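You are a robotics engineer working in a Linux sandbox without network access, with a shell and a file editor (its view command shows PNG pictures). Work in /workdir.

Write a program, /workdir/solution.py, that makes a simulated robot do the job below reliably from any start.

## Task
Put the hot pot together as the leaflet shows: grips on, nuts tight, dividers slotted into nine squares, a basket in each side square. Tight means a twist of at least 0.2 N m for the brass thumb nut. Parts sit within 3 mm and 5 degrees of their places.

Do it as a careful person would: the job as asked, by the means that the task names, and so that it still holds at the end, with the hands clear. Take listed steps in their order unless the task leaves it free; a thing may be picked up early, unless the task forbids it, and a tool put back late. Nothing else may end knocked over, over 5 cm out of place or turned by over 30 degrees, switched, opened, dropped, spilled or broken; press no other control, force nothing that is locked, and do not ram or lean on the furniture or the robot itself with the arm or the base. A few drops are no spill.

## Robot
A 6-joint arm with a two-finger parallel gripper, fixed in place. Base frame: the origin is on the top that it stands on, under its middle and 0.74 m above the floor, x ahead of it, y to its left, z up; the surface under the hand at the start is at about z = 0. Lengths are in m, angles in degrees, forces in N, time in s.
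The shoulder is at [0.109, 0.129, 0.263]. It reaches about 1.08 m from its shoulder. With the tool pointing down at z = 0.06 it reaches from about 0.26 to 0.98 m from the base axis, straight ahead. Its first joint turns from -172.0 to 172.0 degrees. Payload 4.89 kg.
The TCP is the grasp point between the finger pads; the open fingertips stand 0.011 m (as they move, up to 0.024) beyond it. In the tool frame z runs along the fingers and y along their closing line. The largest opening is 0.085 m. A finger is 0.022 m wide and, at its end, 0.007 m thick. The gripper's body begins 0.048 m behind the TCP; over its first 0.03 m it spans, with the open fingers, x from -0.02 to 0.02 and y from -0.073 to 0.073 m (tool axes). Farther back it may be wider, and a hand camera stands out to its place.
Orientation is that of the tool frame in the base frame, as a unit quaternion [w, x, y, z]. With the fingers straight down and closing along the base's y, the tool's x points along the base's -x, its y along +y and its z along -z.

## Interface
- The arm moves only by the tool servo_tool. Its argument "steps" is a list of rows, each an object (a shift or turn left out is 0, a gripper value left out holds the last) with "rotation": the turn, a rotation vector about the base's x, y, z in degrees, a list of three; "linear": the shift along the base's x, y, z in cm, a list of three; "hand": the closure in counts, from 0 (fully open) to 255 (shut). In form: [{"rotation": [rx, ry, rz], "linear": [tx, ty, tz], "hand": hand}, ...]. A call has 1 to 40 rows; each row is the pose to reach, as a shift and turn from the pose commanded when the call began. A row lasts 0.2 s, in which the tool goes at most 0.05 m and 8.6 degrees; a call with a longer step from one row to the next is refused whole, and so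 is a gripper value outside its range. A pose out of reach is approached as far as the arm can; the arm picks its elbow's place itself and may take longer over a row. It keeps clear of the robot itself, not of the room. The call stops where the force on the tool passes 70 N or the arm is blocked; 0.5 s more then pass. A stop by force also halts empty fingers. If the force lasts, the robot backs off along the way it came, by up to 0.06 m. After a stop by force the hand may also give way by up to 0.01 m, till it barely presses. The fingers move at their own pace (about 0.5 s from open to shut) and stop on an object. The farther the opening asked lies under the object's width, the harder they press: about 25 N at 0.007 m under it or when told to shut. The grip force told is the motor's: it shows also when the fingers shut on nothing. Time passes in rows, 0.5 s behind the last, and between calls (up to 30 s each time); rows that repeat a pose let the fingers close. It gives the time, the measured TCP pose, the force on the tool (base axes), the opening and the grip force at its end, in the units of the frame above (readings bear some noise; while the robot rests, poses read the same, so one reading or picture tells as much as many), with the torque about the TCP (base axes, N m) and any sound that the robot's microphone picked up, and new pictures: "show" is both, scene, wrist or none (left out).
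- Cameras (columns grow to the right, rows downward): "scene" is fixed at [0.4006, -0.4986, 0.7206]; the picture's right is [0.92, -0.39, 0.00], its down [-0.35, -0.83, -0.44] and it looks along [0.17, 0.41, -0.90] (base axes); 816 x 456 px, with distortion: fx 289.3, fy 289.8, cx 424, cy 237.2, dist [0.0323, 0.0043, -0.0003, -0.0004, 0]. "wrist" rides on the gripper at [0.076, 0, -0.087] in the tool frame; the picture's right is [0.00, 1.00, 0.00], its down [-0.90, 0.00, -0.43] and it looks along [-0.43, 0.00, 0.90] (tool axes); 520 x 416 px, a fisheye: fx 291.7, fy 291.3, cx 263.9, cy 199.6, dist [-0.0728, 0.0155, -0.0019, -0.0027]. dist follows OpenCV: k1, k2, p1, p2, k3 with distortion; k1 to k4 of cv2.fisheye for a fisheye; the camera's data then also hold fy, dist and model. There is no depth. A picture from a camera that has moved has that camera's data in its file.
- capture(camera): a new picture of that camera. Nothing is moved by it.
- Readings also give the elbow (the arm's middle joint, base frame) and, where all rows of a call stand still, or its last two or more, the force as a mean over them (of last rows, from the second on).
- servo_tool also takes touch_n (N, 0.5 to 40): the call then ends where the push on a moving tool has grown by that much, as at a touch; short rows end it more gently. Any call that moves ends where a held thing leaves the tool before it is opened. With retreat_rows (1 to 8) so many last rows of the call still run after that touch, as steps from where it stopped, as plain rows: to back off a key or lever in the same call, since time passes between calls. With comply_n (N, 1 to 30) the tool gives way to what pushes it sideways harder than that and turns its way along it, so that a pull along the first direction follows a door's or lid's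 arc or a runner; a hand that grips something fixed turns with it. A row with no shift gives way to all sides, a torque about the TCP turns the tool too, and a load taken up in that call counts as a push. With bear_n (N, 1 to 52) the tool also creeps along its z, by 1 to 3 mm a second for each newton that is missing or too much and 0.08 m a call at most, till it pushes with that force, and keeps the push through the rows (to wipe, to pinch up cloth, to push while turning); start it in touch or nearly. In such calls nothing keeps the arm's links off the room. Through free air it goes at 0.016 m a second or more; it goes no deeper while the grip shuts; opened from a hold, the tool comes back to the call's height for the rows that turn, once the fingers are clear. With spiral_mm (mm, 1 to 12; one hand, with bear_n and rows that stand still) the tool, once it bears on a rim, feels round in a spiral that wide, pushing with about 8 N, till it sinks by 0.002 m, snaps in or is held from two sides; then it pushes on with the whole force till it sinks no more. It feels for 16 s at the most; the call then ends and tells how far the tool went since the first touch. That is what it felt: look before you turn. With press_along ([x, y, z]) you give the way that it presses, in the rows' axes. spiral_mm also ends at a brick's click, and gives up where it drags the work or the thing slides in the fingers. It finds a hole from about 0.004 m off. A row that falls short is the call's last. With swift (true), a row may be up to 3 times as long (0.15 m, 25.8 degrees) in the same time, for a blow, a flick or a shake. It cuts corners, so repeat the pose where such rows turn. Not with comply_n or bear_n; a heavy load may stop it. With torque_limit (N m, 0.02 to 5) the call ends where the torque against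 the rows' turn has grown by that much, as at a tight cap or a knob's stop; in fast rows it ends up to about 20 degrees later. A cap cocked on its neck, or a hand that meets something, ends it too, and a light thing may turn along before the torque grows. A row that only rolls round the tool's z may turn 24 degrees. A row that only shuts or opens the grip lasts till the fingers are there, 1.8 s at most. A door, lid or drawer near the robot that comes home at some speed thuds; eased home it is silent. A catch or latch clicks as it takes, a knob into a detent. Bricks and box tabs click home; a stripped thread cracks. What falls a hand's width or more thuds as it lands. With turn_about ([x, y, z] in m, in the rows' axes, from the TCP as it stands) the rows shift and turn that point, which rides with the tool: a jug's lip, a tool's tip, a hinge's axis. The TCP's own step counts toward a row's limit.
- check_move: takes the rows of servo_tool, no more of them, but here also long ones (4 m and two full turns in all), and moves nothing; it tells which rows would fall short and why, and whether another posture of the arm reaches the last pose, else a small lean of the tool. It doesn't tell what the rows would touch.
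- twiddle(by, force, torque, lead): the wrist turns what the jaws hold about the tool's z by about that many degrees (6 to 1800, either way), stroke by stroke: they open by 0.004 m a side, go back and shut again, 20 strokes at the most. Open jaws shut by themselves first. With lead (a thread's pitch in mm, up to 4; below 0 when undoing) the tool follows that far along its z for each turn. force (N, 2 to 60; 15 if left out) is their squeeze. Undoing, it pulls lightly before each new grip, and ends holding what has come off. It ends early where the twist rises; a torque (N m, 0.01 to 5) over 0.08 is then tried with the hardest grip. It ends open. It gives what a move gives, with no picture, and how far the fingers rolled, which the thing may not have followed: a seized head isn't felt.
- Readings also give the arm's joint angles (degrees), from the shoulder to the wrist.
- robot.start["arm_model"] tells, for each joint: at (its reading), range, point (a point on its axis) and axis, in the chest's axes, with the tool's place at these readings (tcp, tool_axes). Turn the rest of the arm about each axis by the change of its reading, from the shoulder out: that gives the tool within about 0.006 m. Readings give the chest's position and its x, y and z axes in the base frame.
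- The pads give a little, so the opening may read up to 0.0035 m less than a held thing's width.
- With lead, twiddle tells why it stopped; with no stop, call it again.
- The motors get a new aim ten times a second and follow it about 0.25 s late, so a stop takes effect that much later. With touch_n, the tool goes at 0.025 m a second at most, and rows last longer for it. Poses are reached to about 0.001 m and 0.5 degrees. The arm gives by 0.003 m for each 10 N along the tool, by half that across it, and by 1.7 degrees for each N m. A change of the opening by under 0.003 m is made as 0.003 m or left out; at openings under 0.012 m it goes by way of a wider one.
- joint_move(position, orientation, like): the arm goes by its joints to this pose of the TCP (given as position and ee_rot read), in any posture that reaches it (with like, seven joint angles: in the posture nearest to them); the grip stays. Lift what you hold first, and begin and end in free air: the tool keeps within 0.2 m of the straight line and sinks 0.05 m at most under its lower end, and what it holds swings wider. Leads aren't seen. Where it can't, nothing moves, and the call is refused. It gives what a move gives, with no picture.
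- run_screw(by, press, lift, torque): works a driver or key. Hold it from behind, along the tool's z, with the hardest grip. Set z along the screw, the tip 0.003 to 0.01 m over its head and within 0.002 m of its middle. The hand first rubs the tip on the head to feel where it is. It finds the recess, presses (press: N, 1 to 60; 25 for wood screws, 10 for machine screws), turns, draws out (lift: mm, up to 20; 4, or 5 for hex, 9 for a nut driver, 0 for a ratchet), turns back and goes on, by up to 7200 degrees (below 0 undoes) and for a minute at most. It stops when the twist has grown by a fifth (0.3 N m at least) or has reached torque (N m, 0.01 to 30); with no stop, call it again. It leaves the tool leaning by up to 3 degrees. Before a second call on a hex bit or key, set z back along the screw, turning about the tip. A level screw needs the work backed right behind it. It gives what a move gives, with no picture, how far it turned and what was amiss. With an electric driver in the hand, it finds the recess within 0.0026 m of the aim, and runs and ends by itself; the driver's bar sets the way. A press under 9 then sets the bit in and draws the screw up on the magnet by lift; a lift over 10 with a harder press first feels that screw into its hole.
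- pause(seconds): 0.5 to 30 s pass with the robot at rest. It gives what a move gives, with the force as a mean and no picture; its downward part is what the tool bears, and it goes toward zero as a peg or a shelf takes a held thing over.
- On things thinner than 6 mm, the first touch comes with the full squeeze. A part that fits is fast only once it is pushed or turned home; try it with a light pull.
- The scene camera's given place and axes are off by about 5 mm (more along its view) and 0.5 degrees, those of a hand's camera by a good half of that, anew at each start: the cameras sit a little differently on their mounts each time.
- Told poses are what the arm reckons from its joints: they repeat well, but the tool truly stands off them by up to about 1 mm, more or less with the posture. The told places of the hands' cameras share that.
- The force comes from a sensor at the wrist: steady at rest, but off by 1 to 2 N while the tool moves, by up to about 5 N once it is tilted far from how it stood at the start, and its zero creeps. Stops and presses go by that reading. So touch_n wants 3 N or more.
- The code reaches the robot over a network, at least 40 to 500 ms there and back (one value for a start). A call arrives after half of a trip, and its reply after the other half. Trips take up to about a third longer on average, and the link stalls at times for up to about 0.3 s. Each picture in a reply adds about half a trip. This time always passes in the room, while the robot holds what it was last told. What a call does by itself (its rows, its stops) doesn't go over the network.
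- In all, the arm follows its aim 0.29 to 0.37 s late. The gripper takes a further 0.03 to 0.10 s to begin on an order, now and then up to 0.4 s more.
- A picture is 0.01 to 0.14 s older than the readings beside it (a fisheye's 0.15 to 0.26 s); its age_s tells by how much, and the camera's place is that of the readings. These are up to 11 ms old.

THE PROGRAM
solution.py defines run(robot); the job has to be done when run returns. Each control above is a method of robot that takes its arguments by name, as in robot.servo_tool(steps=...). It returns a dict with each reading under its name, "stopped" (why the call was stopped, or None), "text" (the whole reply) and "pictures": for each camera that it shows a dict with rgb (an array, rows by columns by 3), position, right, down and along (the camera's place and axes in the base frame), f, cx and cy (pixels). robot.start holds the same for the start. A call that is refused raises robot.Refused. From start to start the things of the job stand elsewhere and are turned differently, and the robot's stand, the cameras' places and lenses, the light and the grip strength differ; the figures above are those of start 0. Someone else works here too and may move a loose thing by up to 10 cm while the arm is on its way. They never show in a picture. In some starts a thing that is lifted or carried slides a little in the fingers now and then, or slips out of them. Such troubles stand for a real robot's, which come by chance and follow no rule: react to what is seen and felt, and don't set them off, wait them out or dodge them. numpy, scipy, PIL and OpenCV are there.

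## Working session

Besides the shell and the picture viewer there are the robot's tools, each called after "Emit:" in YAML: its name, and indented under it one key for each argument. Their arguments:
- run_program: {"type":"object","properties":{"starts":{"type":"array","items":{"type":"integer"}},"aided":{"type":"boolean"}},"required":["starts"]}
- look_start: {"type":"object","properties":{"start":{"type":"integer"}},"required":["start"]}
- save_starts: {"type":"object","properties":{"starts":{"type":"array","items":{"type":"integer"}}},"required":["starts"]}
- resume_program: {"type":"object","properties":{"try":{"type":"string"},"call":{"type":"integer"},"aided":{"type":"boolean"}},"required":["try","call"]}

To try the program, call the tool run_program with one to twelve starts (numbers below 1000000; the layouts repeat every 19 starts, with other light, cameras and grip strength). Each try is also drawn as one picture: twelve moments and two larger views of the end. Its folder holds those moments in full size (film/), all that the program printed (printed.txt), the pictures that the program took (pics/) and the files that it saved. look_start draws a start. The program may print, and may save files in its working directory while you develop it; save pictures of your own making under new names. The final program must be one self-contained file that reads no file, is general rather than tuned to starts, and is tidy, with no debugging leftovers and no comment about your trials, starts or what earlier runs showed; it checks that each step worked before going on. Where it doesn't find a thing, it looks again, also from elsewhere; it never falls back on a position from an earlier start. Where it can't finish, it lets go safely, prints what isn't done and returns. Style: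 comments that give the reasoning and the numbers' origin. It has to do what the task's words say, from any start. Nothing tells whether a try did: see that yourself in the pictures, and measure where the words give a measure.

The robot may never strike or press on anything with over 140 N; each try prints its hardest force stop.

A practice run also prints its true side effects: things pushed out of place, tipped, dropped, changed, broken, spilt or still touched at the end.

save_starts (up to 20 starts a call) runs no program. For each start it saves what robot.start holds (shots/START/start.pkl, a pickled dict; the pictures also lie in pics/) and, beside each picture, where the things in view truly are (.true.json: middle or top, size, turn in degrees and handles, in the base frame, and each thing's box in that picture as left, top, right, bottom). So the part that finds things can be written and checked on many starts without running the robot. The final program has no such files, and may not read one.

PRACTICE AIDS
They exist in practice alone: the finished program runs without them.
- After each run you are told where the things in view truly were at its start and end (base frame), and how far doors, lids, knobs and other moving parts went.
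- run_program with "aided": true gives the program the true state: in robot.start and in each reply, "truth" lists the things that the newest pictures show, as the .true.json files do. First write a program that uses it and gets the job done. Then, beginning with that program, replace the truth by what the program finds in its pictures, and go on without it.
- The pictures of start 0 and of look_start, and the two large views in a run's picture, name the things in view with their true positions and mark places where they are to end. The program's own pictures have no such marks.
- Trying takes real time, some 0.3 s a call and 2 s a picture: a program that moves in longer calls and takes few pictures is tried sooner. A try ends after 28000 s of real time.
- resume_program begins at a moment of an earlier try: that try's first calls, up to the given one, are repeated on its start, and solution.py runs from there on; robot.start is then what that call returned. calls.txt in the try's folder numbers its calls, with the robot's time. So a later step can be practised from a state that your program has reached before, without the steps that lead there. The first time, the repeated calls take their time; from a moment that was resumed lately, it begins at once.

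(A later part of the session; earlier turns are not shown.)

```bash
cd /workdir/dev; cat src/00_head.py src/05_parts.py src/30_arm.py
```

```text
"""Puts the nine-square hot pot together in the leaflet's order.

Lengths are in metres, angles in degrees, all in the base frame unless said otherwise.
A tool pose is [x, y, z, yaw, pitch, roll]: the hand camera looks towards the heading `yaw` and
the jaws close across it; `pitch` leans the fingers from straight down towards that heading, and
`roll` leans them to its right.
"""
import collections
import contextlib
import copy
import functools
import itertools
import math
import operator

import cv2
import numpy as np
from scipy import ndimage
from scipy.optimize import least_squares, minimize
from scipy.spatial.transform import Rotation

UP = np.array([0.0, 0.0, 1.0])


class Trouble(Exception):
    """A step did not go as it should; the message says what was seen or felt."""


class NoWay(Trouble):
    """A move was not begun, since the arm would not get there freely."""


class Stuck(NoWay):
    """A move ended short of its goal."""


class Astray(Trouble):
    """A part is not where or how it should be, but somewhere near `spot`."""

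    def __init__(self, message, spot):
        super().__init__(message)
        self.spot = spot


class Dropped(Astray):
    """What the hand held has left it."""


def unit(v):
    return v / np.linalg.norm(v, axis=-1, keepdims=True)


def wrap(angle, period=360.0):
    return (angle + period / 2) % period - period / 2


def apart(a, b):
    return math.hypot(a[0] - b[0], a[1] - b[1])


def heading(yaw):
    a = np.radians(yaw)
    return np.stack([np.cos(a), np.sin(a), np.zeros_like(a)], -1)


def bearing(v):
    return np.degrees(np.arctan2(v[..., 1], v[..., 0]))


def level_axes(yaw):
    return np.stack(np.broadcast_arrays(heading(yaw), heading(yaw + 90.0), UP), -1)


def tool_axes(pose):
    """The tool's x, y and z as columns, for one pose or for many."""
    ahead, left = heading(pose[..., 3]), heading(pose[..., 3] + 90.0)
    pitch, roll = np.radians(pose[..., 4:5]), np.radians(pose[..., 5:6])
    down = ahead * np.sin(pitch) - UP * np.cos(pitch)
    return np.stack([-ahead * np.cos(pitch) - UP * np.sin(pitch), left * np.cos(roll) + down * np.sin(roll),
                     down * np.cos(roll) - left * np.sin(roll)], -1)


def make_pose(point, yaw, pitch=0.0, roll=0.0):
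    return np.array([*point, yaw, pitch, roll], float)


def pose_of(point, axes):
    x, y, z = axes.T
    return make_pose(point, bearing(-x), *np.degrees([math.asin(-x[2]), math.atan2(-y[2], -z[2])]))


def shifted(pose, by):
    """A pose shifted by one vector, or by each of many."""
    return pose + np.concatenate([by, np.zeros_like(by)], -1)


def raised(pose, by):
    return shifted(pose, by * UP)


# ---------------------------------------------------------------------------------- the parts
# Sizes as measured in the hand camera's pictures. A thing's origin is the middle of its foot and
# its x runs along its length; the pot's x runs through both lugs.

RIM_RADIUS, RIM_TOP, POT_FLOOR = 0.1158, 0.0717, 0.004
LUG_END, LUG_HALF_WIDTH, LUG_TOP = 0.160, 0.033, 0.058
STUD_X, STUD_TOP = 0.146, 0.084
GRIP_HALF, GRIP_HEIGHT, HOLE_PITCH = (0.040, 0.014), 0.014, 0.025
NUT_RADIUS, NUT_COLLAR, NUT_HEIGHT = 0.0125, 0.004, 0.014
NUT_TOP = LUG_TOP + GRIP_HEIGHT + NUT_HEIGHT   # once it is tight
DIVIDER_HALF, DIVIDER_HEIGHT, SLOT_X = 0.103, 0.058, 0.036
RACK_TOP, RACK_POSTS = 0.068, 0.028            # the tops of its dividers and of its posts
RACK_SLOTS = (-0.06, -0.02, 0.02, 0.06)
BASKET_RADIUS, BASKET_RIM = 0.027, 0.0514
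KNOB_RADIUS, KNOB_FOOT, KNOB_TOP = 0.0076, 0.079, 0.111
SQUARE_X = 0.0737                              # midway between a divider and the pot's wall
LEAFLET_HALF, LEAFLET_TOP, LEAFLET_DEPTH = 0.21, 0.265, 0.195
LOOSE_KINDS, ROUND_KINDS = ("grip", "nut", "basket"), ("nut", "basket")


class Thing:
    def __init__(self, kind, place, axes):
        self.kind, self.place, self.axes = kind, np.array(place, float), axes

    @property
    def yaw(self):
        return bearing(self.axes[:, 1]) - 90.0

    @property
    def tilt(self):
        return math.degrees(math.acos(np.clip(self.axes[2, 2], -1.0, 1.0)))

    @property
    def middle(self):
        return self.point([0.0, 0.0, MIDDLES[self.kind]])

    @property
    def skin(self):
        return self.point(SKINS[self.kind])

    def point(self, local):
        return self.place + np.asarray(local, float) @ self.axes.T

    def moved(self, change):
        """A copy shifted and turned (radians) along its own axes."""
        return Thing(self.kind, self.point(change[:3]),
                     self.axes @ Rotation.from_rotvec(change[3:6]).as_matrix())

    def nudged(self, change):
        """A copy shifted along its own axes and turned (radians) about its middle."""
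        moved = self.moved(change)
        return centred(self.kind, self.middle + moved.place - self.place, moved.axes)

    def flipped(self):
        return self.nudged(np.array([0.0, 0.0, 0.0, math.pi, 0.0, 0.0]))


def upright(kind, place, yaw):
    return Thing(kind, place, level_axes(yaw))


def box(half_x, half_y, low, high):
    return np.array(list(itertools.product((-half_x, half_x), (-half_y, half_y), (low, high))))


def sheet(half_x, half_y, height):
    """Points about a centimetre apart on the two long sides of a box."""
    along, up = np.linspace(-half_x, half_x, round(200 * half_x) + 1), np.linspace(0, height, round(100 * height) + 1)
    return np.array(list(itertools.product(along, {-half_y, half_y}, up)))


def rings(*levels):
    """Points round a turned body, given as (radius, height) pairs."""
    return np.vstack([radius * heading(np.arange(0.0, 360.0, 15.0)) + height * UP for radius, height in levels])


# The coloured body of each small part, as points of its convex hull.
BODIES = {"grip": box(*GRIP_HALF, 0.0, GRIP_HEIGHT),
          "nut": rings((0.007, 0.0), (NUT_RADIUS, NUT_COLLAR), (NUT_RADIUS, NUT_HEIGHT)),
          "basket": rings((0.005, KNOB_FOOT), (KNOB_RADIUS, KNOB_FOOT + 0.003),
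                          (KNOB_RADIUS, KNOB_TOP - 0.006), (0.005, KNOB_TOP))}
CUP = rings((BASKET_RADIUS, 0.0), (BASKET_RADIUS, BASKET_RIM))

# Points all over each part, and the height of the middle about which it is turned over.
SKINS = {"grip": sheet(*GRIP_HALF, GRIP_HEIGHT), "nut": BODIES["nut"],
         "basket": np.vstack([BODIES["basket"], CUP, rings((BASKET_RADIUS, BASKET_RIM / 2))]),
         "divider": sheet(DIVIDER_HALF, 0.0, DIVIDER_HEIGHT)}
MIDDLES = {"grip": GRIP_HEIGHT / 2, "nut": (NUT_COLLAR + NUT_HEIGHT) / 2, "basket": (KNOB_FOOT + KNOB_TOP) / 2,
           "divider": DIVIDER_HEIGHT / 2}


def centred(kind, middle, axes):
    return Thing(kind, middle - MIDDLES[kind] * axes[:, 2], axes)


# ---------------------------------------------------------------------------------- moving

# Openings that the jaws reach at these closure counts, as the gripper reads them.
JAW_OPENINGS = [0.0, 0.0099, 0.0211, 0.0320, 0.0419, 0.0640, 0.0851]
JAW_COUNTS = [255, 224, 192, 160, 128, 64, 0]
ROW_SHIFT, ROW_TURN = 0.042, 7.0               # a row may go 0.05 m and 8.6 degrees


def to_polar(pose):
    """[radius, bearing, z, yaw from the arm's plane, pitch, roll] about the first joint. Paths that
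    are straight in these terms neither cut through the base nor wind the wrist past its stop."""
    out = pose[:3] - SHOULDER
    swing = posture(pose[None])[1][0]
    yaw = swing + wrap(pose[3] - swing)
    return np.array([math.hypot(out[0], out[1]), bearing(out), pose[2], yaw - bearing(out), *pose[4:]])


def from_polar(polar):
    flat = SHOULDER + polar[:, :1] * heading(polar[:, 1])
    return np.column_stack([flat[:, :2], polar[:, 2], polar[:, 3] + polar[:, 1], polar[:, 4:]])


def in_rows(dense):
    """Picks rows from a densely sampled path, starting and ending gently."""
    turns = Rotation.from_matrix(tool_axes(dense))
    cost = np.maximum(np.linalg.norm(np.diff(dense[:, :3], axis=0), axis=1) / ROW_SHIFT,
                      np.degrees((turns[1:] * turns[:-1].inv()).magnitude()) / ROW_TURN)
    along = np.concatenate([[0.0], np.cumsum(cost + 1e-9)])
    count = math.ceil(along[-1]) + 2
    pace = np.minimum(1.0, 0.4 * np.minimum(np.arange(count) + 1, count - np.arange(count)))
    at = np.cumsum(pace) / pace.sum() * along[-1]
    return np.column_stack([np.interp(at, along, column) for column in dense.T])


def polar_path(corners):
    legs = [from_polar(np.linspace(a, b, 30)) for a, b in zip(corners, corners[1:])]
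    return in_rows(np.vstack(legs))


def above(polar, height):
    """A polar pose raised to `height`, and drawn in as far as the arm's reach then calls for."""
    if polar[2] >= height:
        return polar
    options = np.array([[polar[0] - inward, polar[1], height, *polar[3:]] for inward in np.arange(0.0, 0.1, 0.01)])
    return options[np.argmax(posture(from_polar(options))[0] > 0.002)]


def is_free(rows, start, balls, blocks, margin):
    """Whether these rows keep `margin` off everything. From a start that is closer than that to
    something, they have to lead steadily out. In passing, the arm may use a little of the reach
    that is kept in reserve."""
    poses = np.vstack([start, rows, (rows[1:] + rows[:-1]) / 2])
    gaps = clearance(poses, balls, blocks, overreach=0.004)
    leaving = max(gaps[0], -0.05) - 0.002 + 0.1 * np.linalg.norm(poses[:, :3] - start[:3], axis=1)
    return (gaps >= np.minimum(margin, leaving))[1:].all()


def route(start, goal, balls, blocks, lowest):
    """Rows that go up to at least `lowest`, across and down, 15 mm off everything or at need 6 mm
    (or as far off as the ends are); or None. Where no plain arc will do, the arm swings before or
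    after it changes its reach, or turns the hand at mid reach, if need be well ahead of the pole."""
    ends = clearance(np.array([start, goal]), balls, blocks)
    if ends[1] < 0:
        return None
    a, b = to_polar(start), to_polar(goal)
    half, ahead = (a + b) / 2, np.array([1.0, 0.7, 1.0, 1.0, 1.0, 1.0])
    detours = ([], [(a[0], half)], [(b[0], half)], *([(radius, a), (radius, b)] for radius in (0.55, 0.75, 0.42)),
               [(a[0], (a + half) / 2), (0.55, half), (0.55, b)], [(b[0] - 0.1, b)],
               [(0.75, a * ahead), (0.75, b * ahead)])
    for margin, detour, height in itertools.product((0.015, 0.006), detours, lowest + np.array([0.0, 0.05, 0.12, 0.2])):
        over_a, over_b = above(a, height), above(b, height)
        level = max(over_a[2], over_b[2])
        rows = polar_path([a, over_a, *([radius, c[1], level, *c[3:]] for radius, c in detour), over_b, b])
        if is_free(rows, start, balls, blocks, np.clip(ends.min() - 0.002, 0.0, margin)):
            return rows
    return None


class Arm:
    """The robot's controls in terms of absolute poses."""

    def __init__(self, robot):
        self.robot = robot
        self.mount = np.zeros(6)
        self.bias = np.zeros(3)
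        self.sightings = []
        self.take(robot.start)

    def take(self, reading):
        """Keeps a reading. Rows count from the last commanded pose, which is taken to be the
        measured one; so each move also works off the small error that the last one left."""
        self.reading = reading
        w, x, y, z = reading["ee_rot"]
        self.point = np.array(reading["position"], float) - self.bias
        self.axes = Rotation.from_quat([x, y, z, w]).as_matrix()
        self.opening, self.force = reading["opening"], np.array(reading["ft_force"], float)
        return reading

    @property
    def pose(self):
        return pose_of(self.point, self.axes)

    @property
    def holds(self):
        """Whether the jaws press on something; the thinnest thing, a divider, reads about 1.5 mm."""
        return self.reading["grip_force"] > 3.0 and self.opening > 0.0007

    def rows_to(self, poses):
        turns = Rotation.from_matrix(tool_axes(poses) @ self.axes.T)
        return [{"linear": ((pose[:3] - self.point) * 100).tolist(), "rotation": turn.tolist()}
                for pose, turn in zip(poses, turns.as_rotvec(degrees=True))]

    def call(self, control, **arguments):
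        """Works one of the robot's controls; returns why it was stopped, if it was."""
        try:
            return self.take(getattr(self.robot, control)(**arguments))["stopped"] or ""
        except self.robot.Refused as refusal:
            raise Trouble(f"{control} was refused: {refusal}") from refusal

    def servo(self, rows, **options):
        """Runs rows and returns what was amiss, if anything: a stop, or a link that began to lean."""
        held, leant = self.holds and "hand" not in rows[0], "leant" in self.reading["text"]
        stop = self.call("servo_tool", steps=rows, **options)
        if "left the tool" in stop or (held and not self.holds):
            raise Dropped("it slipped out of the fingers", self.point)
        return stop or ("the arm leant on something" if "leant" in self.reading["text"] and not leant else "")

    def follow(self, poses, **options):
        """Runs through the poses and comes to rest; tells whether a touch that was asked for ended
        that. From anything else that stops it, the arm draws back the way it came."""
        most = 22 if np.ptp(poses[:, 3]) > 90 else 39      # a call stays under half a turn
        for part in np.array_split(poses, math.ceil(len(poses) / most)):
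            path, rows = np.vstack([self.pose, part]), self.rows_to(part)
            stop = self.servo(rows + rows[-1:], **options)
            if "force" in stop and "touch_n" in options:
                return True
            if stop:
                here = np.argmin([np.abs(self.offset_to(pose) * [1, 1, 1, 0.005, 0.005, 0.005]).sum() for pose in path])
                self.servo(self.rows_to(self.line_to(path[max(0, here - 2)])))
            if stop or "out of reach" in self.reading["text"]:
                raise Stuck(f"a move ended early: {stop or 'out of reach'}")
        return False

    def offset_to(self, goal):
        offset = goal - self.pose
        offset[3] = wrap(offset[3])
        return offset

    def line_to(self, goal):
        return in_rows(self.pose + np.linspace(0, self.offset_to(goal), 10))

    def straight(self, goal):
        self.follow(self.line_to(goal))

    def settle_on(self, goal):
        """Each move ends up to 1 mm and 0.5 degrees off, so it is repeated for a better end."""
        for _ in range(4):
            offset = self.offset_to(goal)
            if np.abs(offset[:3]).max() < 0.00025 and np.abs(offset[3:]).max() < 0.15:
                break
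            self.straight(goal)

    def feel(self, goal, force, pace=0.002):
        """A slow straight move (`pace` a row, as a stop takes effect 0.3 s late) that ends at a
        touch; tells whether it did."""
        offset = self.offset_to(goal)
        count = min(39, math.ceil(np.linalg.norm(offset[:3]) / pace + 0.1))
        return self.follow(self.pose + np.linspace(0, offset, count + 1)[1:], touch_n=force)

    def jaws(self, *openings):
        counts = np.interp([*openings, openings[-1], openings[-1]], JAW_OPENINGS, JAW_COUNTS)
        self.servo([{"hand": float(count)} for count in counts])

    def shut_on(self, width, over):
        """Shuts the jaws and tells whether they stop on a thing this wide, or up to `over` wider.
        From wide open the fingertips swing down fast, and could ram the table. So on a wide thing
        they go in the gripper's smallest steps, to 7 mm under its width, which gives the full squeeze."""
        self.jaws(*np.arange(width - 0.007, self.opening - 0.003, 0.0035)[::-1] if width > 0.04 else [0.0])
        note('shut', width, self.opening, self.reading['grip_force'], self.pose, self.reading['ft_force'])  #DBG
        return self.holds and -min(0.004, width / 2) < self.opening - width < over

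    def look(self):
        """A picture from the hand, after a rest longer than the picture's age."""
        self.servo([{}] * 2, show="wrist")
        view = View(self.reading["pictures"]["wrist"], self.opening, self.mount)
        self.sightings.append((view.told_axes, self.reading["position"] - view.told_place))
        return view

    def find_bias(self):
        """The told places of the tool and of its camera disagree by up to a millimetre, the same
        way all over the table. Pictures taken all ways round tell that from the fixed step
        between the two; from here on the tool is read in the camera's terms."""
        design = np.vstack([np.hstack([axes, np.eye(3)[:, :2]]) for axes, _ in self.sightings])
        steps = np.concatenate([step for _, step in self.sightings])
        self.bias[:2] = np.linalg.lstsq(design, steps, rcond=None)[0][3:]
        self.take(self.reading)
```

```bash
cd /workdir/dev; cat src/60_cell.py src/80_put.py
```

```text
# ---------------------------------------------------------------------------------- the bench

CAMERA = np.array([0.076, 0.0, -0.087])        # the hand camera in the tool's axes
OVER_ALL = 0.40                                # a TCP height that clears even the leaflet
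OVER_PARTS = KNOB_TOP + 0.02                   # what travels lower may meet a basket that was moved
TURNS = np.array([0, 20, -20, 45, -45, 90, -90, 135, -135, 180])    # to try, the smallest first


class Bench:
    """What is known of the things on the table, and moving and looking among them."""

    def __init__(self, robot):
        self.robot = robot
        self.arm = Arm(robot)
        self.pot = self.rack = None
        self.room = []             # the leaflet and the wall behind it
        self.overview = []         # the first pictures of the table
        self.parts = []            # grips, nuts and baskets that stand on the table
        self.racked = []           # the dividers in the rack
        self.emptied = None        # the grasp with which the last one was taken from there
        self.filled = []           # the pot's seats that have their parts
        self.lost = None           # a spot near which a part has gone astray
        self.stray = None          # that part, any way up, once it has been seen
        self.dragged = np.zeros(3)  # how far the rack was pulled from its place
        self.held = None           # in the tool's axes

    def fitted(self, *kinds):
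        return [seat.on(self.pot)[0] for seat in self.filled if seat.kind in kinds]

    def blocks(self, but=()):
        things = [self.pot, self.rack, *self.room, *self.parts, *self.fitted("basket")]
        return ([b for thing in things if thing and thing not in but for b in blocks_of(thing)]
                + ([block_round(self.stray)] if self.stray and self.stray not in but else []))

    def details(self):
        """The same obstacles, but with the pot and the rack piece by piece, and without the stray."""
        things = [*self.room, *self.parts, *self.racked, *self.fitted(*SKINS)]
        return ([b for thing in things for b in blocks_of(thing)]
                + [b for thing in (self.pot, self.rack) if thing for b in details_of(thing)])

    def balls(self):
        hand = hand_balls(self.arm.opening)
        return np.vstack([hand, load_balls(self.held)]) if self.held else hand

    def way(self, start, goal, balls):
        hang = max((balls[:, 3] - balls[:, :3] @ tool_axes(pose)[2]).max() for pose in (start, goal))
        return route(start, goal, balls, self.blocks(), OVER_PARTS + hang)

    def travel(self, goals):
        """Goes to the first of these poses that the arm can get to; returns its index."""
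        goals, balls, stops = np.array(goals), self.balls(), 0
        for index in np.flatnonzero(clearance(goals, balls, self.blocks()) > 0.002):
            rows = self.way(self.arm.pose, goals[index], balls)
            if rows is None:
                continue
            try:
                self.arm.follow(rows)
                return index
            except Stuck as stuck:
                note('STUCK', stuck)  #DBG
                stops += 1
                if stops > 1 or "out of reach" not in str(stuck):
                    raise
        raise NoWay("the arm has no free way there")

    def look_at(self, target, away, yaws=None, tilts=(0, 15, 30, 45), high=10.0):
        """A picture of a point from `away`, with the first of these tilts and yaws that the arm
        can get to. The camera looks 25 degrees ahead of the fingers, which hide the picture's
        lower half; so the target is put `high` degrees above the picture's middle."""
        goals = []
        for tilt, yaw in itertools.product(tilts, self.arm.pose[3] + TURNS if yaws is None else yaws):
            pose = make_pose(target, yaw, tilt + high - 25.0)
            sight = heading(yaw) * math.sin(math.radians(tilt)) - UP * math.cos(math.radians(tilt))
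            goals.append(shifted(pose, -away * sight - tool_axes(pose) @ CAMERA))
        self.travel(goals)
        return self.arm.look()

    def look_round(self, point):
        """Four pictures from above a point, which show the table to about 0.55 m round it."""
        swing = posture(make_pose(point, 0.0)[None])[1][0]
        views = []
        for turn in (-135, -45, 45, 135):
            with contextlib.suppress(NoWay):
                self.travel([make_pose(point, swing + turn)])
                views.append(self.arm.look())
        return views or [self.arm.look()]

    def rise(self):
        """Goes up from the start pose. Far round to its right, the arm also has to swing forward
        to get its elbow past the pole."""
        start = to_polar(self.arm.pose)
        for swing in range(0, 45, 5):
            rows = polar_path([start, above(start + [0, swing, 0, 0, 0, 0], OVER_ALL)])
            if is_free(rows, self.arm.pose, self.balls(), [], 0.015):
                self.arm.follow(rows)
                return

    def survey(self):
        """Finds the pot, the leaflet and the parts, and the true mount of the hand camera."""
        self.rise()
        self.arm.jaws(0.085)
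        views = self.find_pot()
        self.see_room(views)

        # Pictures from two heights tell the camera's shift on its mount from its tilt, and those
        # with the pot far to one side tell its roll. As told, the camera is 3 mm off, and the
        # grips' holes have 0.6 mm of play. The room to stand aside is along the leaflet.
        facing = self.room[0].yaw if self.room else bearing(self.pot.place)
        stations = [(turn, side) for turn, sides in ((0, (-1, 0, 1)), (180, (1, 0, -1))) for side in sides]
        for turn, side in stations:
            spot = self.pot.point([0, 0, 0.06]) + 0.2 * side * heading(facing + 90.0)
            with contextlib.suppress(NoWay):           # the other stations will do
                views.append(self.look_at(spot, 0.28, facing + turn + TURNS, (15, 0, 30)))
        self.pot, share, self.arm.mount = fit(views, self.pot, ON_TABLE, (12, 6, 3, 2), calibrate=True)
        note('calib', self.pot, share, self.arm.mount[:3] * 1e3, np.degrees(self.arm.mount[3:]), *self.room)  #DBG
        self.arm.find_bias()
        note('bias', self.arm.bias * 1e3)  #DBG
        if share < 0.45:
            raise Trouble("the pot's outline does not fit the pictures")
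        self.overview = views
        self.see_room(views)
        self.update_parts(views, self.pot.place, 0.62)

    def see_room(self, views):
        for _, place, yaw in spot_leaflets(views, self.pot.place)[:1]:
            leaflet = upright("leaflet", place, yaw)
            self.room = [leaflet, spot_wall(views, leaflet)]

    def find_pot(self):
        """From above, a pot scores about 0.75 and other things about 0.3; from afar they are closer.
        The arm only moves over a sure one, or else over the best that it saw from where it started."""
        room = (SHOULDER, 0.9)
        found = spot_pots([View(self.robot.capture(camera="scene")["pictures"]["scene"])], *room)
        if not found or found[0][0] < 0.55:
            found = sorted(found + spot_pots(self.look_round(self.arm.point), *room), key=lambda f: -f[0])
        for _, place, _ in found[:4]:
            views = self.look_round(place + OVER_ALL * UP)
            for score, place, yaw in spot_pots(views, place, 0.35)[:1]:
                note('pot', score, found[0][0])  #DBG
                if score > 0.45:
                    self.pot = upright("pot", place, yaw)
                    return views
        raise Trouble("the pot was not found")

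    def update_parts(self, views, centre, half):
        """Takes over what these pictures show within `half` of a point, and forgets things that
        they ought to show there but do not."""
        def in_sight(thing):
            top = thing.point([0, 0, PATCHES[thing.kind][1]])[None, None]
            return apart(thing.place, centre) < half - 0.01 and any(
                np.isfinite(view.read(view.rgb[..., 0], top)).all() for view in views)

        fixed = [b for thing in (self.pot, *self.room) for b in blocks_of(thing)]
        if not self.rack or apart(self.rack.place, centre) < half:
            # Its dividers hide much of the rack, so its colour gives its place only within 4 cm.
            for _, place, _ in spot_parts(views, "rack", centre, half, fixed)[:1]:
                if not self.rack or apart(place, self.rack.place) > 0.05:
                    self.rack = upright("rack", place, self.rack.yaw if self.rack else 0.0)
        if self.rack:
            fixed.append(block(self.rack.place, 0.0, 0.0, 0.0, RACK_TOP, 0.1))
        for kind in LOOSE_KINDS:
            elsewhere = [part.point(BODIES[kind])
                         for part in (*self.fitted(kind), self.stray) if part and part.kind == kind]
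            found = spot_parts([view.without(elsewhere) for view in views], kind, centre, half, fixed)
            note('spot', kind, [(round(s, 2), *p[:2].round(3).tolist(), int(y)) for s, p, y in found])  #DBG
            seen = [upright(kind, place, yaw) for _, place, yaw in found]
            self.parts = seen + [part for part in self.parts if part.kind != kind or not (
                in_sight(part) or any(apart(part.place, other.place) < 0.025 for other in seen))]
        note('rack', self.rack)  #DBG

    def table_pieces(self):
        """Spots round the pot from which, together, the whole table within reach shows."""
        spots = [self.pot.point(radius * heading(turn + 45 * radius))
                 for radius, turn in itertools.product((0.25, 0.5), range(0, 360, 45))]
        blocks = STAND + [b for thing in self.room for b in blocks_of(thing)]
        return [spot for spot in spots if distance(spot, blocks) > 0.03 and apart(spot, SHOULDER) < 1.05]

    def search(self, found):
        """Looks over the table, piece by piece, till `found()` holds; tells whether it does."""
        for spot in self.table_pieces():
            if found():
                break
            with contextlib.suppress(NoWay):           # the other pieces overlap this one
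                self.update_parts([self.look_at(spot, 0.38)], spot, 0.25)
        return found()


# ---------------------------------------------------------------------------------- fitting

NUT_REST = 0.0775                              # the nut slides this low on the stud before it bites

# The height of a thing's foot from which it is felt down, with room for a slide in the jaws.
LEAD_IN = {"grip": STUD_TOP + 0.012, "nut": STUD_TOP + 0.012, "divider": RIM_TOP + 0.016, "basket": RIM_TOP + 0.016}
# So close to its seat's height a thing can't be standing on an edge any more, and may have slid
# by as much. A grip may slide by more than that, so the camera has to follow it.
NEARLY_DOWN = {"grip": 0.003, "nut": 0.005, "divider": 0.018, "basket": 0.022}


class Seat:
    """A part's place in the pot's own axes, and the turns in which it fits there."""

    def __init__(self, kind, place, turns, slots_up=False):
        self.kind, self.place, self.turns, self.slots_up = kind, np.array(place), turns, slots_up

    def on(self, pot):
        return [upright(self.kind, pot.point(self.place), pot.yaw + turn) for turn in self.turns]


ANY_TURN = range(0, 360, 15)
SEATS = ([Seat("grip", [side * STUD_X, 0.0, LUG_TOP], (90, -90)) for side in (1, -1)]
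         + [Seat("nut", [side * STUD_X, 0.0, NUT_REST], ANY_TURN) for side in (1, -1)]
         + [Seat("divider", [0.0, side * SLOT_X, POT_FLOOR], (0, 180), slots_up=True) for side in (1, -1)]
         + [Seat("divider", [side * SLOT_X, 0.0, POT_FLOOR], (90, -90)) for side in (1, -1)]
         + [Seat("basket", SQUARE_X * heading(turn) + POT_FLOOR * UP, ANY_TURN) for turn in (0.0, 90.0, 180.0, 270.0)])


class Fitter(Picker):
    """Puts held things in their places on the pot."""
    spirals_left = 9               # feeling round may drag the pot by 5 mm, and it has to stay within 5 cm

    def open_seats(self):
        """The empty seats of the leaflet's first step that is not done."""
        empty = [seat for seat in SEATS if seat not in self.filled]
        return [seat for seat in empty if (seat.kind, seat.slots_up) == (empty[0].kind, empty[0].slots_up)]

    def fit_pot(self, views, pot, leeway, reaches=(8, 4, 2)):
        """The pot by these pictures, and how well it fits. The edges of the baskets' knobs, of a stray
        part and of what is held (then there is just one picture) would pass for the pot's own."""
        bodies = [basket.point(BODIES["basket"]) for basket in self.fitted("basket")]
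        bodies += [part.skin for part in (self.stray, self.held and self.load(self.held)) if part]
        pot, share, _ = fit([view.without(bodies) for view in views], pot, leeway, reaches)
        note('pot', pot, share, (pot.place - self.pot.place) * 1e3)  #DBG
        return upright(pot.kind, pot.place * [1, 1, 0], pot.yaw), share

    def look_into_pot(self, *yaws):
        """Measures the pot, which slides and turns when it is worked on, from above its middle. The
        camera's errors drop out between opposite yaws, and also with the one yaw that the hand will
        have at work. A fit that moves the pot far is repeated on new pictures."""
        away = 0.31 if self.held and self.held.kind == "basket" else 0.26
        for _ in range(4):
            views = [self.look_at(self.pot.point([0, 0, 0.06]), away, yaw + TURNS, (15, 0, 30)) for yaw in yaws]
            pot, share = self.fit_pot(views, self.pot, ON_TABLE)
            if share > 0.4 and apart(pot.place, self.pot.place) < 0.015:
                self.pot = pot
                return
            for _, place, turn in spot_pots(views, self.pot.place, 0.15)[:1]:
                guess = upright(self.pot.kind, place, self.pot.yaw + wrap(turn - self.pot.yaw, 180.0))
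                pot, share = self.fit_pot(views, guess, ON_TABLE, (14, 6, 3))
                if share > 0.4:
                    self.pot = pot
        raise Trouble("the pot is not where it was")

    def pot_stands(self, view, kind):
        """Checks the pot in a picture from just over a seat. From over its inside that also tells
        its place as the hand sees it; over a lug too little of it shows for that."""
        pot, share = self.fit_pot([view], self.pot, UNTURNED)
        inside = kind in ("divider", "basket")
        stands = share > 0.4 and apart(pot.place, self.pot.place) < (0.003 if inside else 0.008)
        if stands and inside:
            self.pot = pot
        return stands

    def press_down(self, height, force=6.0):
        """Feels straight down to a little under a height, and tells whether it met anything. A
        brush with a chamfer on the way doesn't end it."""
        for _ in range(3):
            before = self.arm.point[2]
            if not self.arm.feel(make_pose([*self.arm.point[:2], height - 0.007], *self.arm.pose[3:]), force):
                return False
            note('lowered', (self.arm.point[2] - height) * 1e3, self.arm.reading['ft_force'])  #DBG
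            if self.arm.point[2] < height + 0.002 or before - self.arm.point[2] < 0.003:
                break
        return True

    def lower(self, seat, feel_round):
        """Feels the held thing down to its seat, and may feel round for that if it stands on an edge.
        A divider that then sinks with an end over 4 mm aside has gone down beside its guide."""
        def height():
            return tool_pose(self.held, seat)[2]

        for on_edge in (False, True) if feel_round and self.spirals_left else (False,):
            if on_edge:
                self.spirals_left -= 1
                self.arm.servo([{}] * 5, bear_n=10.0, spiral_mm=2.5, press_along=[0, 0, -1])
                note('spiral', (self.arm.pose - tool_pose(self.held, seat))[:3] * 1e3, self.arm.offset_to(tool_pose(self.held, seat))[3:])  #DBG
                self.arm.straight(raised(self.arm.pose, 0.001))
            if not self.press_down(height()):
                return False
            if seat.kind == "grip" and self.arm.point[2] > height() + NEARLY_DOWN[seat.kind]:
                self.see_slide(self.arm.look())
            if self.arm.point[2] < height() + NEARLY_DOWN[seat.kind]:
                aside = np.abs((self.load(self.held).skin - seat.skin) @ seat.axes[:, 1]).max()
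                note('aside', aside * 1e3)  #DBG
                return seat.kind != "divider" or aside < 0.004
        return False

    def centre(self, seat):
        """Nothing guides a basket to the middle of its square, and the half degree by which the hand's
        lean ends off is 1 mm at its foot. So it is eased off the floor and shifted till the foot is
        there; small moves overshoot by about half."""
        height = self.arm.point[2] + 0.0012
        for _ in range(6):
            miss = (self.pot.point(seat.place) - self.load(self.held).place)[:2]
            note('foot', miss * 1e3, (self.arm.point[2] - height) * 1e3)  #DBG
            if np.linalg.norm(miss) < 0.0005:
                break
            self.arm.straight(make_pose([*(self.arm.point[:2] + miss / 1.5), height], *self.arm.pose[3:]))

    def put(self, seat, retaken):
        """Brings the held thing onto its seat, and still holds it. For what goes into the pot, a
        new look comes before feeling round, since that may shift it in the jaws. A divider that
        sticks lower than the guides' mouths, 44 mm over its seat, has pivoted in the jaws or
        stands off along itself; only taking it anew helps that."""
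        lift = LEAD_IN[seat.kind] - seat.place[2]
        for again in range(3):
            costs = self.seat_costs(self.held, self.width + 0.012, seat.on(self.pot))
            choice = costs.argmin()
            if costs[choice] == np.inf:
                raise Trouble(f"the hand cannot get to the {seat.kind}'s place")

            def lead_in():
                return raised(tool_pose(self.held, seat.on(self.pot)[choice]), lift)

            if again or retaken:
                self.look_into_pot(lead_in()[3])
            self.travel([lead_in()])
            view = self.arm.look()
            if not self.pot_stands(view, seat.kind) and not again:
                continue
            if seat.kind == "grip":
                self.see_slide(view)
            self.arm.settle_on(lead_in())
            if self.lower(seat.on(self.pot)[choice], feel_round=again or seat.kind in ("grip", "nut")):
                return
            sunk = lead_in()[2] - self.arm.point[2]
            self.arm.straight(raised(self.arm.pose, sunk))
            if seat.kind == "divider" and lift - sunk < 0.04:
                break
        raise Trouble(f"the {seat.kind} does not go into its place")

    def feel_top(self, point):
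        """Presses lightly on a point with a fingertip, and tells how far above it something is met
        (-0.007 if nothing is)."""
        self.arm.jaws(0.0)
        taps = [make_pose(point - 0.003 * heading(yaw + 90.0) + finger_reach(0.0) * UP, yaw)
                for yaw in self.arm.pose[3] + TURNS]
        tap = taps[self.travel([raised(tap, 0.035) for tap in taps])]
        proud = self.arm.point[2] - tap[2] if self.press_down(tap[2]) else -0.007
        self.arm.straight(raised(tap, HOVER))
        return proud

    def sits(self, seat, look, slack=0.0):
        """Checks a part on its seat, by touch or in the picture that `look()` takes. That tells its
        place to about 0.7 mm, so it has to show well within the 3 mm that are allowed."""
        wanted = seat.on(self.pot)[0]
        if seat.kind == "divider":
            return abs(self.feel_top(wanted.point([0, 0, DIVIDER_HEIGHT]))) < 0.0025
        if seat.kind == "nut":
            return True            # taking it anew to turn it will tell
        view = look()
        if seat.kind == "basket":  # measured against the pot in the same picture, by its knob alone
            self.pot_stands(view, seat.kind)
            wanted = upright("knob", self.pot.point(seat.place), 0.0)
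        seen, share, _ = fit([view], wanted, ON_TABLE, (10, 5, 2))
        note('sits', seat.kind, share, (seen.place - wanted.place) * 1e3)  #DBG
        return share > 0.35 and apart(seen.place, wanted.place) < (0.0022 if seat.kind == "grip" else 0.0018) + slack

    def turn_nut(self, seat, proud, undo):
        """Turns down a nut that stands `proud` of its place, and tells whether the twist rose. It
        runs 5.5 mm on a 1 mm thread, after up to a turn to catch it. The stop at 0.25 N m is a
        quarter more than is asked and about all that a weak grip holds; fingers that slip on the
        tight nut still work it a little tighter."""
        lower = NUT_REST + NUT_HEIGHT - NUT_TOP - proud
        grasps = [Grasp(nut.moved(np.array([0, 0, -lower, 0, 0, 0])), 0, 0, 2 * NUT_RADIUS, 0.036, 0.0)
                  for nut in seat.on(self.pot)]
        grasps.sort(key=lambda grasp: self.turning([grasp.pose])[0])
        self.arm.jaws(grasps[0].opening)
        grasp = grasps[self.travel([raised(grasp.pose, HOVER) for grasp in grasps])]
        self.close_on(grasp)
        self.held = None
        if undo:
            self.arm.call("twiddle", by=-400, force=25, torque=0.5, lead=-1.0)
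            note('undo', self.arm.pose[2:4] * [1e3, 1], [l for l in self.arm.reading['text'].split('\n')[12:]])  #DBG
        lowest = grasp.pose[2] - proud
        for torque in [0.25] * 8 + [0.22] * 3:
            lead = 1.0 if self.arm.point[2] > lowest + 0.0015 else 0.01    # no lower than the nut goes
            tight = "torque" in self.arm.call("twiddle", by=720, force=15, torque=torque, lead=lead)
            note('twiddle', self.arm.pose[2:4] * [1e3, 1], [l for l in self.arm.reading['text'].split('\n')[12:]], [(t['centre'], t['yaw']) for t in self.arm.reading.get('truth', []) if 'nut' in t['name'] and t['centre'][2] > 0.05])  #DBG
            if tight:
                self.arm.call("twiddle", by=90, force=15, torque=0.32, lead=0.01)
                note('twiddle', [l for l in self.arm.reading['text'].split('\n')[12:]])  #DBG
                break
            if self.arm.point[2] < lowest - 0.001:
                self.arm.straight(raised(self.arm.pose, lowest - self.arm.point[2]))
        self.arm.straight(raised(self.arm.pose, HOVER))
        return tight

    def tighten(self, seat):
        """A nut is done when the twist has risen and its top is felt where a nut on the grip has
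        it. One that binds higher up has caught askew, and is undone by a turn first."""
        top = self.pot.point([*seat.place[:2], NUT_TOP])
        proud, tight = NUT_REST + NUT_HEIGHT - NUT_TOP, False
        for _ in range(3):
            tight = self.turn_nut(seat, max(proud, 0.0), undo=tight and proud > 0)
            proud = self.feel_top(top)
            if tight and abs(proud) < 0.0025:
                return
        raise Astray("the nut does not come tight on its grip", top)
```

```bash
cd /workdir/dev; cat src/70_take.py; grep -n "holds" src/[0-9]*.py; cat log.sh rl.py chk.py
```

```text
# ---------------------------------------------------------------------------------- taking things

# Where each kind is pinched: the height on it, and how far the fingertips go past that point. On
# flat things this leaves them 3 to 4 mm over the table.
PINCH = {"grip": (0.010, 0.0055), "nut": (0.011, 0.0055), "basket": (0.094, 0.013), "divider": (0.046, 0.012)}
HOVER = 0.07                                   # from here the open jaws frame a thing in the picture

# The pads leave a thing free along its x. It may also slide downward in them, and pivot a little.
IN_JAWS = spread(0.005, 0.001, 0.00002, 0.2, 0.02, 0.7)
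SLIDING = spread(0.0002, 0.0002, 0.005, 0.3, 1.0, 0.7)


class Grasp:
    def __init__(self, thing, turn, pitch, width, opening, cost):
        height, past = PINCH[thing.kind]
        if height < 0.02:
            height += 0.009 * abs(math.sin(math.radians(pitch)))     # a leaning pad's corner dips
        yaw = thing.yaw + turn
        pinch = make_pose(thing.point([0, 0, height]), yaw, pitch)
        self.pose = shifted(pinch, (past - finger_reach(width)) * tool_axes(pinch)[:, 2])
        self.turn, self.pitch, self.width, self.opening, self.cost = turn, pitch, width, opening, cost
        self.thing = thing
        self.posed = upright(thing.kind, thing.place, yaw) if thing.kind in ROUND_KINDS else thing

    def on(self, thing):
        return Grasp(thing, self.turn, self.pitch, self.width, self.opening, self.cost)


def grasps(thing):
    """Ways to take a thing. Leaning gains reach and gets round neighbours; it costs more towards
    the camera's side, where the camera comes low and sees the thing at a slant."""
    leans = {0: 0.0, -15: 1.0, -30: 2.0, 15: 2.0, -45: 3.5, 30: 4.0}
    if thing.kind == "divider":
        leans = {-20: 0.0, -30: 1.0, -40: 3.0}     # so that the camera sees its near end
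        jaws = [(0, 0.002, 0.016, 0.0)]
    elif thing.kind == "grip":
        jaws = [(0, 2 * GRIP_HALF[1], 0.046, 0.0), (90, 2 * GRIP_HALF[0], 0.085, 3.0)]
    else:
        width = 2 * (NUT_RADIUS if thing.kind == "nut" else KNOB_RADIUS)
        jaws = [(turn, width, 0.042, 0.0) for turn in range(0, 180, 15)]
    return [Grasp(thing, turn + flip, pitch, width, opening, cost + leans[pitch])
            for turn, width, opening, cost in jaws for flip in (0, 180) for pitch in leans]


def in_tool(thing, pose):
    axes = tool_axes(pose)
    return Thing(thing.kind, (thing.place - pose[:3]) @ axes, axes.T @ thing.axes)


def tool_pose(held, seat):
    """The tool pose that brings a held thing onto its seat."""
    axes = seat.axes @ held.axes.T
    return pose_of(seat.place - axes @ held.place, axes)


class Picker(Bench):
    """Takes things from the table and keeps track of how they lie in the jaws."""

    def turning(self, poses):
        """How far the wrist has to turn to each pose, in half turns."""
        now = to_polar(self.arm.pose)[3]
        return np.array([abs(to_polar(pose)[3] - now) for pose in poses]) / 180.0

    def seat_costs(self, held, opening, seats):
        """For each of these seats, how awkward it is to bring a thing held like this there."""
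        poses = np.array([tool_pose(held, seat) for seat in seats])
        balls = hand_balls(opening)
        body = balls[balls[:, 2] < -0.03]
        gaps = np.min([clearance(poses, body, self.blocks()), clearance(poses, balls, self.blocks(but=[self.pot])),
                       clearance(raised(poses, 0.09), balls, self.blocks())], axis=0)
        return np.where(gaps > 0.001, 100.0 * np.maximum(0.0, 0.02 - gaps) + self.turning(poses), np.inf)

    def best_grasp(self, things, seats, blocks_for):
        """The easiest grasp on any of these things with which it can also be put in place."""
        options = []
        for thing in things:
            blocks = blocks_for(thing)
            for opening, group in itertools.groupby(grasps(thing), lambda grasp: grasp.opening):
                group = list(group)
                poses = np.array([grasp.pose for grasp in group])
                gaps = np.min([clearance(raised(poses, lift), hand_balls(opening), blocks)
                               for lift in (0.0, HOVER / 2, HOVER, 0.13)], axis=0)
                costs = 250.0 * np.maximum(0.0, 0.015 - gaps) + self.turning(poses)
                options += [(grasp.cost + cost, grasp) for grasp, cost, gap in zip(group, costs, gaps) if gap > 0.002]
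        for _, grasp in sorted(options, key=lambda option: option[0]):
            held = in_tool(grasp.posed, grasp.pose)
            if (np.isfinite(self.seat_costs(held, grasp.width + 0.012, seats)).any()
                    and self.way(self.arm.pose, raised(grasp.pose, HOVER), hand_balls(grasp.opening)) is not None):
                return grasp
        return None

    def close_on(self, grasp):
        """Comes down from the hover pose, shuts the jaws and checks what they hold by its width.
        Fingers that stand on something would ram it as they shut; free, the force drifts by 2 N."""
        free = self.arm.force
        met = self.arm.feel(grasp.pose, 8.0, pace=0.005)
        if not met:
            self.arm.settle_on(grasp.pose)
        if met or np.linalg.norm(self.arm.force - free) > 4.0:
            self.arm.straight(raised(self.arm.pose, HOVER))
            raise Astray(f"the hand met something on its way down to the {grasp.thing.kind}", grasp.thing.place)
        if not self.arm.shut_on(grasp.width, over=0.003):
            width = self.arm.opening
            self.arm.jaws(grasp.opening)
            self.arm.straight(raised(grasp.pose, HOVER))
            raise Astray(f"the jaws shut to {width * 1000:.1f} mm, which is no {grasp.thing.kind}", grasp.thing.place)
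        note('grasp', grasp.thing, grasp.turn, grasp.pitch)  #DBG
        self.width = self.arm.opening
        # The pads bring the thing into their middle and into line with them.
        held = in_tool(grasp.posed, self.arm.pose)
        planned = in_tool(grasp.posed, grasp.pose)
        self.held = Thing(held.kind, held.place * [1, 0, 1], planned.axes)

    def lift_away(self):
        """Lifts a part from the table. Some stand near its edge or at the end of the arm's reach,
        where one that fell could not be got back; so it goes up at a slant towards the pot, where
        its neighbours leave room for that."""
        start = self.arm.pose
        towards, most = bearing(self.pot.place - start[:3]), np.clip(apart(start, self.pot.place) - 0.25, 0.0, 0.2)
        for share, turn in itertools.product((1.0, 0.6, 0.3), (0, 20, -20, 40, -40)):
            top = shifted(start, 0.11 * UP + share * most * heading(towards + turn))
            rows = in_rows(np.vstack([start, np.linspace(raised(start, 0.015), top, 10)]))
            if is_free(rows, start, self.balls(), self.blocks(), 0.02):
                note('lift away', share * most, turn)  #DBG
                self.arm.follow(rows)
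                return
        self.arm.straight(raised(start, 0.11))

    def fetch_part(self, kind, seats):
        """Picks up a grip, a nut or a basket. Since things may be moved at any time, it is looked
        at from above with its neighbours, and once more between the open jaws."""
        def of_kind():
            return [part for part in self.parts if part.kind == kind]

        def choose(parts):
            return self.best_grasp(parts, seats, lambda part: self.blocks(but=[part]))

        looked, doubts = None, 0
        for _ in range(10):
            if not self.search(of_kind):
                raise Astray(f"no {kind} stands on the table", self.pot.place)
            grasp = choose([part for part in of_kind() if looked is not None and apart(part.place, looked) < 0.03])
            grasp = grasp or choose(of_kind())
            spot = (grasp.thing if grasp else of_kind()[0]).place
            if looked is None or apart(spot, looked) > 0.03:
                yaws = grasp.pose[3] + TURNS if grasp else None
                self.update_parts([self.look_at(spot, 0.33, yaws)], spot, 0.2)
                looked = spot
                continue
            if not grasp:
                break
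            self.arm.jaws(grasp.opening)
            self.travel([raised(grasp.pose, HOVER)])
            seen, share, _ = fit([self.arm.look()], grasp.posed, ON_TABLE, (14, 6, 3))
            note('hover', seen, share, (seen.place - grasp.thing.place) * 1e3)  #DBG
            if share < 0.4:
                looked, doubts = None, doubts + 1
                if doubts > 2:
                    break
                continue
            grasp.thing.place = seen.place * [1, 1, 0]
            if kind not in ROUND_KINDS:
                grasp.thing.axes = level_axes(seen.yaw)
            if apart(seen.place, spot) < 0.006:
                self.parts.remove(grasp.thing)
                self.close_on(grasp.on(grasp.thing))
                self.held = self.seen_in_jaws(self.arm.look(), IN_JAWS)[0]
                self.lift_away()
                return
        self.parts = [part for part in self.parts if apart(part.place, spot) > 0.015]
        raise Astray(f"the {kind} does not stand so that it can be taken as usual", spot)

    def find_dividers(self):
        """The dividers in the rack, each with the dip at its slots. The look is repeated from
        another side till it is squarely on the rack and has all their ends in sight."""
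        for attempt in range(4):
            if not self.search(lambda: self.rack):
                raise Trouble("the rack is nowhere to be seen")
            aim = self.rack
            yaws = sorted(aim.yaw + np.arange(0.0, 360.0, 90.0), key=lambda yaw: abs(wrap(yaw - self.arm.pose[3])))
            self.arm.jaws(0.085)
            view = self.look_at(aim.place + RACK_TOP * UP, 0.28, np.roll(yaws, -min(attempt, 1)), high=15.0)
            self.update_parts([view], aim.place, 0.2)
            lines, self.racked = spot_dividers([view], self.rack.place), []
            for _, place, yaw in lines:
                divider = upright("divider", place + (RACK_TOP - DIVIDER_HEIGHT) * UP, yaw)
                shift, plain = divider_shift(view, divider)
                note('divider', divider.moved(np.array([shift, 0, 0, 0, 0, 0])), plain)  #DBG
                if plain > 0.3:
                    self.racked.append(divider.moved(np.array([shift, 0, 0, 0, 0, 0])))
            if self.racked:
                self.rack = rack_under(self.racked, self.rack.place)
                square = apart(self.rack.place, aim.place) < 0.04 and abs(wrap(self.rack.yaw - aim.yaw, 90.0)) < 20
                if attempt == 3 or (square and len(self.racked) == len(lines)):
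                    return {divider: slot_dip(view, divider) for divider in self.racked}
        raise Astray("no divider stands in the rack", self.rack.place)

    def hover_over(self, grasp):
        """Looks at a divider from just above. Gives the dip at its slot, or None if it is not
        in its place any more. This look and the last each tell its place along itself to 0.4 mm
        or so, and the guides leave 1.3 mm; the closer one counts a little more."""
        self.arm.jaws(grasp.opening)
        self.travel([raised(grasp.pose, HOVER)])
        view, ends = self.arm.look(), (near_end(grasp.thing, self.arm.axes),)
        shift, plain = divider_shift(view, grasp.thing, ends)
        note('hover', shift * 1e3, plain)  #DBG
        if plain < 0.3 or abs(shift) > 0.004:
            return None
        grasp.thing.place = grasp.thing.point([0.6 * shift, 0.0, 0.0])
        return slot_dip(view, grasp.thing, ends)

    def take_divider(self, grasp):
        self.racked.remove(grasp.thing)
        self.emptied = grasp
        self.close_on(grasp)

    def divider_grasp(self, dividers, among, seats):
        def blocks_for(divider):
            neighbours = [b for other in among if other is not divider for b in blocks_of(other)]
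            return self.blocks(but=[self.rack]) + neighbours

        return self.best_grasp(dividers, seats, blocks_for)

    def within_reach(self, seats, way=np.zeros(3)):
        """Those of the rack's dividers that the hand could take if the rack were moved by `way`."""
        moved = [Thing("divider", divider.place + way, divider.axes) for divider in self.racked]
        return [divider for divider, there in zip(self.racked, moved) if self.divider_grasp([there], moved, seats)]

    def slide_rack(self, way):
        """Moves the rack by the divider that is held in it: as far along `way` as the arm reaches,
        and as leaves the rack 1 cm off everything else."""
        shifts = np.linspace(0.0, 1.0, 13)[1:, None] * way
        blocks, rack = self.blocks(but=[self.rack]), self.rack.point(box(DIVIDER_HALF, 0.08, 0.01, 0.06))
        free = clearance(shifted(self.arm.pose, shifts), hand_balls(0.016), blocks) > 0.002
        outline = np.linspace(rack[:, None], rack[None], 9).reshape(-1, 3)
        free &= distance(outline + shifts[:, None], blocks + STAND).min(1) > 0.01
        if free[0]:
            start = self.arm.point
            self.arm.feel(shifted(self.arm.pose, shifts[np.cumprod(free).sum() - 1]), 20.0)
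            moved = (self.arm.point - start) * [1, 1, 0]
            note('slid rack', moved * 1e3, self.arm.reading['ft_force'])  #DBG
            self.dragged += moved
            for thing in (self.rack, *self.racked):
                thing.place = thing.place + moved
            self.arm.straight(shifted(self.arm.pose, -0.001 * unit(way)))       # off the posts again

    def bring_rack_in_reach(self, seats):
        """The hand can only lean along a divider, so those that stand crosswise may be too far or
        too near for it. It then moves the rack by one that it can take; tells whether it did."""
        handles = self.within_reach(seats)
        if len(handles) in (0, len(self.racked)):
            return False
        ways = [shift * self.rack.axes[:, 1] for shift in (0.0, 0.02, -0.02, 0.04, -0.04, 0.07, -0.07)]
        way = max(ways, key=lambda way: len(self.within_reach(seats, way)))
        if not way.any():
            return False
        leading = max(handles, key=lambda divider: divider.place @ way)
        grasp = self.divider_grasp([leading], self.racked, seats)
        if self.hover_over(grasp) is not None:
            self.take_divider(grasp)
            self.slide_rack(way + 0.01 * unit(way))
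            self.let_go()
        return True

    def fetch_divider(self, up, seats):
        """Picks up a divider that has its slots up, or down, going by both looks at it. Before the
        last one is lifted out, it takes the rack back to its place."""
        other_way = []
        for attempt in range(6):
            dips = self.find_dividers()
            left = [divider for divider in dips if all(apart(divider.place, place) > 0.01 for place in other_way)]
            if not left and len(dips) + len(self.fitted("divider")) < len(RACK_SLOTS):
                raise Astray(f"the rack holds no divider with its slots {'up' if up else 'down'}", self.rack.place)
            if not left:
                break
            if attempt < 2 and not other_way and self.bring_rack_in_reach(seats):
                continue
            likely = [divider for divider in left if (dips[divider] > OPEN_SLOT) == up]
            grasp = self.divider_grasp(likely or left, self.racked, seats)
            dip = self.hover_over(grasp) if grasp else None
            if dip is None:
                continue
            if ((dip + dips[grasp.thing]) / 2 > OPEN_SLOT) == up:
                self.take_divider(grasp)
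                if len(self.fitted("divider")) == 3 and self.dragged.any():
                    self.slide_rack(-self.dragged)
                self.arm.straight(raised(self.arm.pose, 0.11))
                return
            other_way.append(grasp.thing.place)
        raise Trouble("no divider could be taken from the rack")

    def let_go(self):
        """Opens just far enough to come free, and backs away upward."""
        self.held = None
        self.arm.jaws(min(0.085, max(self.width + 0.010, 0.014)))
        self.arm.straight(raised(self.arm.pose, HOVER))

    def load(self, held):
        """A held thing in the base frame."""
        return Thing(held.kind, self.arm.point + self.arm.axes @ held.place, self.arm.axes @ held.axes)

    def seen_in_jaws(self, view, leeway, lower=0.0):
        """How the held thing lies by this picture, and how well that fits. Where it fits badly,
        what was thought before stands."""
        if abs(self.held.axes[1, 0]) > 0.7:                # held by its ends
            leeway = leeway[[1, 0, 2, 4, 3, 5]]
        load = self.load(self.held)
        load.place[2] -= lower
        seen, share, _ = fit([view], load, leeway, (10, 5, 2))
        seen = in_tool(seen, self.arm.pose)
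        pivot = Rotation.from_matrix(seen.axes @ self.held.axes.T).as_rotvec() * [0, 1, 0]
        note('load', seen.kind, lower, (seen.place - self.held.place) * 1e3, np.degrees(pivot[1]), share)  #DBG
        if share < 0.4:
            return self.held, 0.0
        return Thing(seen.kind, seen.place * [1, 0, 1], Rotation.from_rotvec(pivot).as_matrix() @ self.held.axes), share

    def see_slide(self, view):
        """Follows a held grip that has slid down in the jaws."""
        seen, _ = max((self.seen_in_jaws(view, SLIDING, lower) for lower in (0.0, 0.005)), key=lambda fitted: fitted[1])
        if np.linalg.norm(seen.place - self.held.place) > 0.001:
            note('SLID')  #DBG
            self.held = seen


def rack_under(dividers, near):
    """The rack that has these dividers in its slots, and lies nearest to a rough place."""
    yaw = dividers[0].yaw + np.median([wrap(divider.yaw - dividers[0].yaw, 180.0) for divider in dividers])
    along, across, _ = (np.array([divider.place - near for divider in dividers]) @ level_axes(yaw)).T
    middles = [across.min() - slot for slot in RACK_SLOTS]
    middle = min(middles, key=lambda m: abs(m) + 10.0 * max(0.0, across.max() - m - RACK_SLOTS[-1] - 0.01))
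    return upright("rack", near + level_axes(yaw) @ [np.median(along), middle, 0.0], yaw)


def near_end(divider, axes):
    """The sign of the divider's end that lies on the camera's side of the tool."""
    return int(np.sign(divider.axes[:, 0] @ axes[:, 0]))


src/30_arm.py:104:    def holds(self):
src/30_arm.py:122:        held, leant = self.holds and "hand" not in rows[0], "leant" in self.reading["text"]
src/30_arm.py:124:        if "left the tool" in stop or (held and not self.holds):
src/30_arm.py:180:        return self.holds and -min(0.004, width / 2) < self.opening - width < over
src/60_cell.py:179:        """Looks over the table, piece by piece, till `found()` holds; tells whether it does."""
src/70_take.py:273:                raise Astray(f"the rack holds no divider with its slots {'up' if up else 'down'}", self.rack.place)
src/80_put.py:123:        """Brings the held thing onto its seat, and still holds it. For what goes into the pot, a
src/80_put.py:184:        quarter more than is asked and about all that a weak grip holds; fingers that slip on the
src/85_recover.py:553:        self.misses += 1           # till a pinch holds
#!/bin/bash
# log.sh start [grep pattern]
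d=$(ls -d /workdir/runs/*_start$1 | tail -1)
grep -v 'spot \|rack rack' $d/log.txt | grep -E "${2:-.}" | cut -c1-${3:-200}
exec(open('/workdir/dev/runlib.py').read())
exec(open('/workdir/dev/src/90_job.py').read())
_d=open('/workdir/dev/src/dbg.py').read(); exec(_d[_d.index('def _fmt'):_d.index('def note')])
note=lambda *a:print(*[_fmt(x) for x in a])
"""Reads 'truly, at the end' rows (start: x y yaw ...) from stdin and measures them against the pot."""
import sys,re,numpy as np
for line in sys.stdin:
    if not line.strip(): continue
    name,rest=line.split(':',1)
    v=np.array(rest.split(),float); pot=v[:2]; P=v[2:].reshape(-1,2)   # dividers x4, baskets x4, grips x2, nuts x2
    u=P[10]-P[11]; u/=np.linalg.norm(u); R=np.array([u,[-u[1],u[0]]]); c=(P[10]+P[11])/2
    L=(P-c)@R.T
    def err(pts,seats): return max(min(np.linalg.norm(p-s) for s in seats) for p in pts)
    X=lambda r:[np.array(s,float) for s in ((r,0),(-r,0),(0,r),(0,-r))]
    print(name,'pot %.1f div %.1f basket %.1f grip %.1f'%(np.linalg.norm(pot-c),err(L[:4],X(36)),err(L[4:8],X(73.7)),err(L[8:10],X(146))))
```

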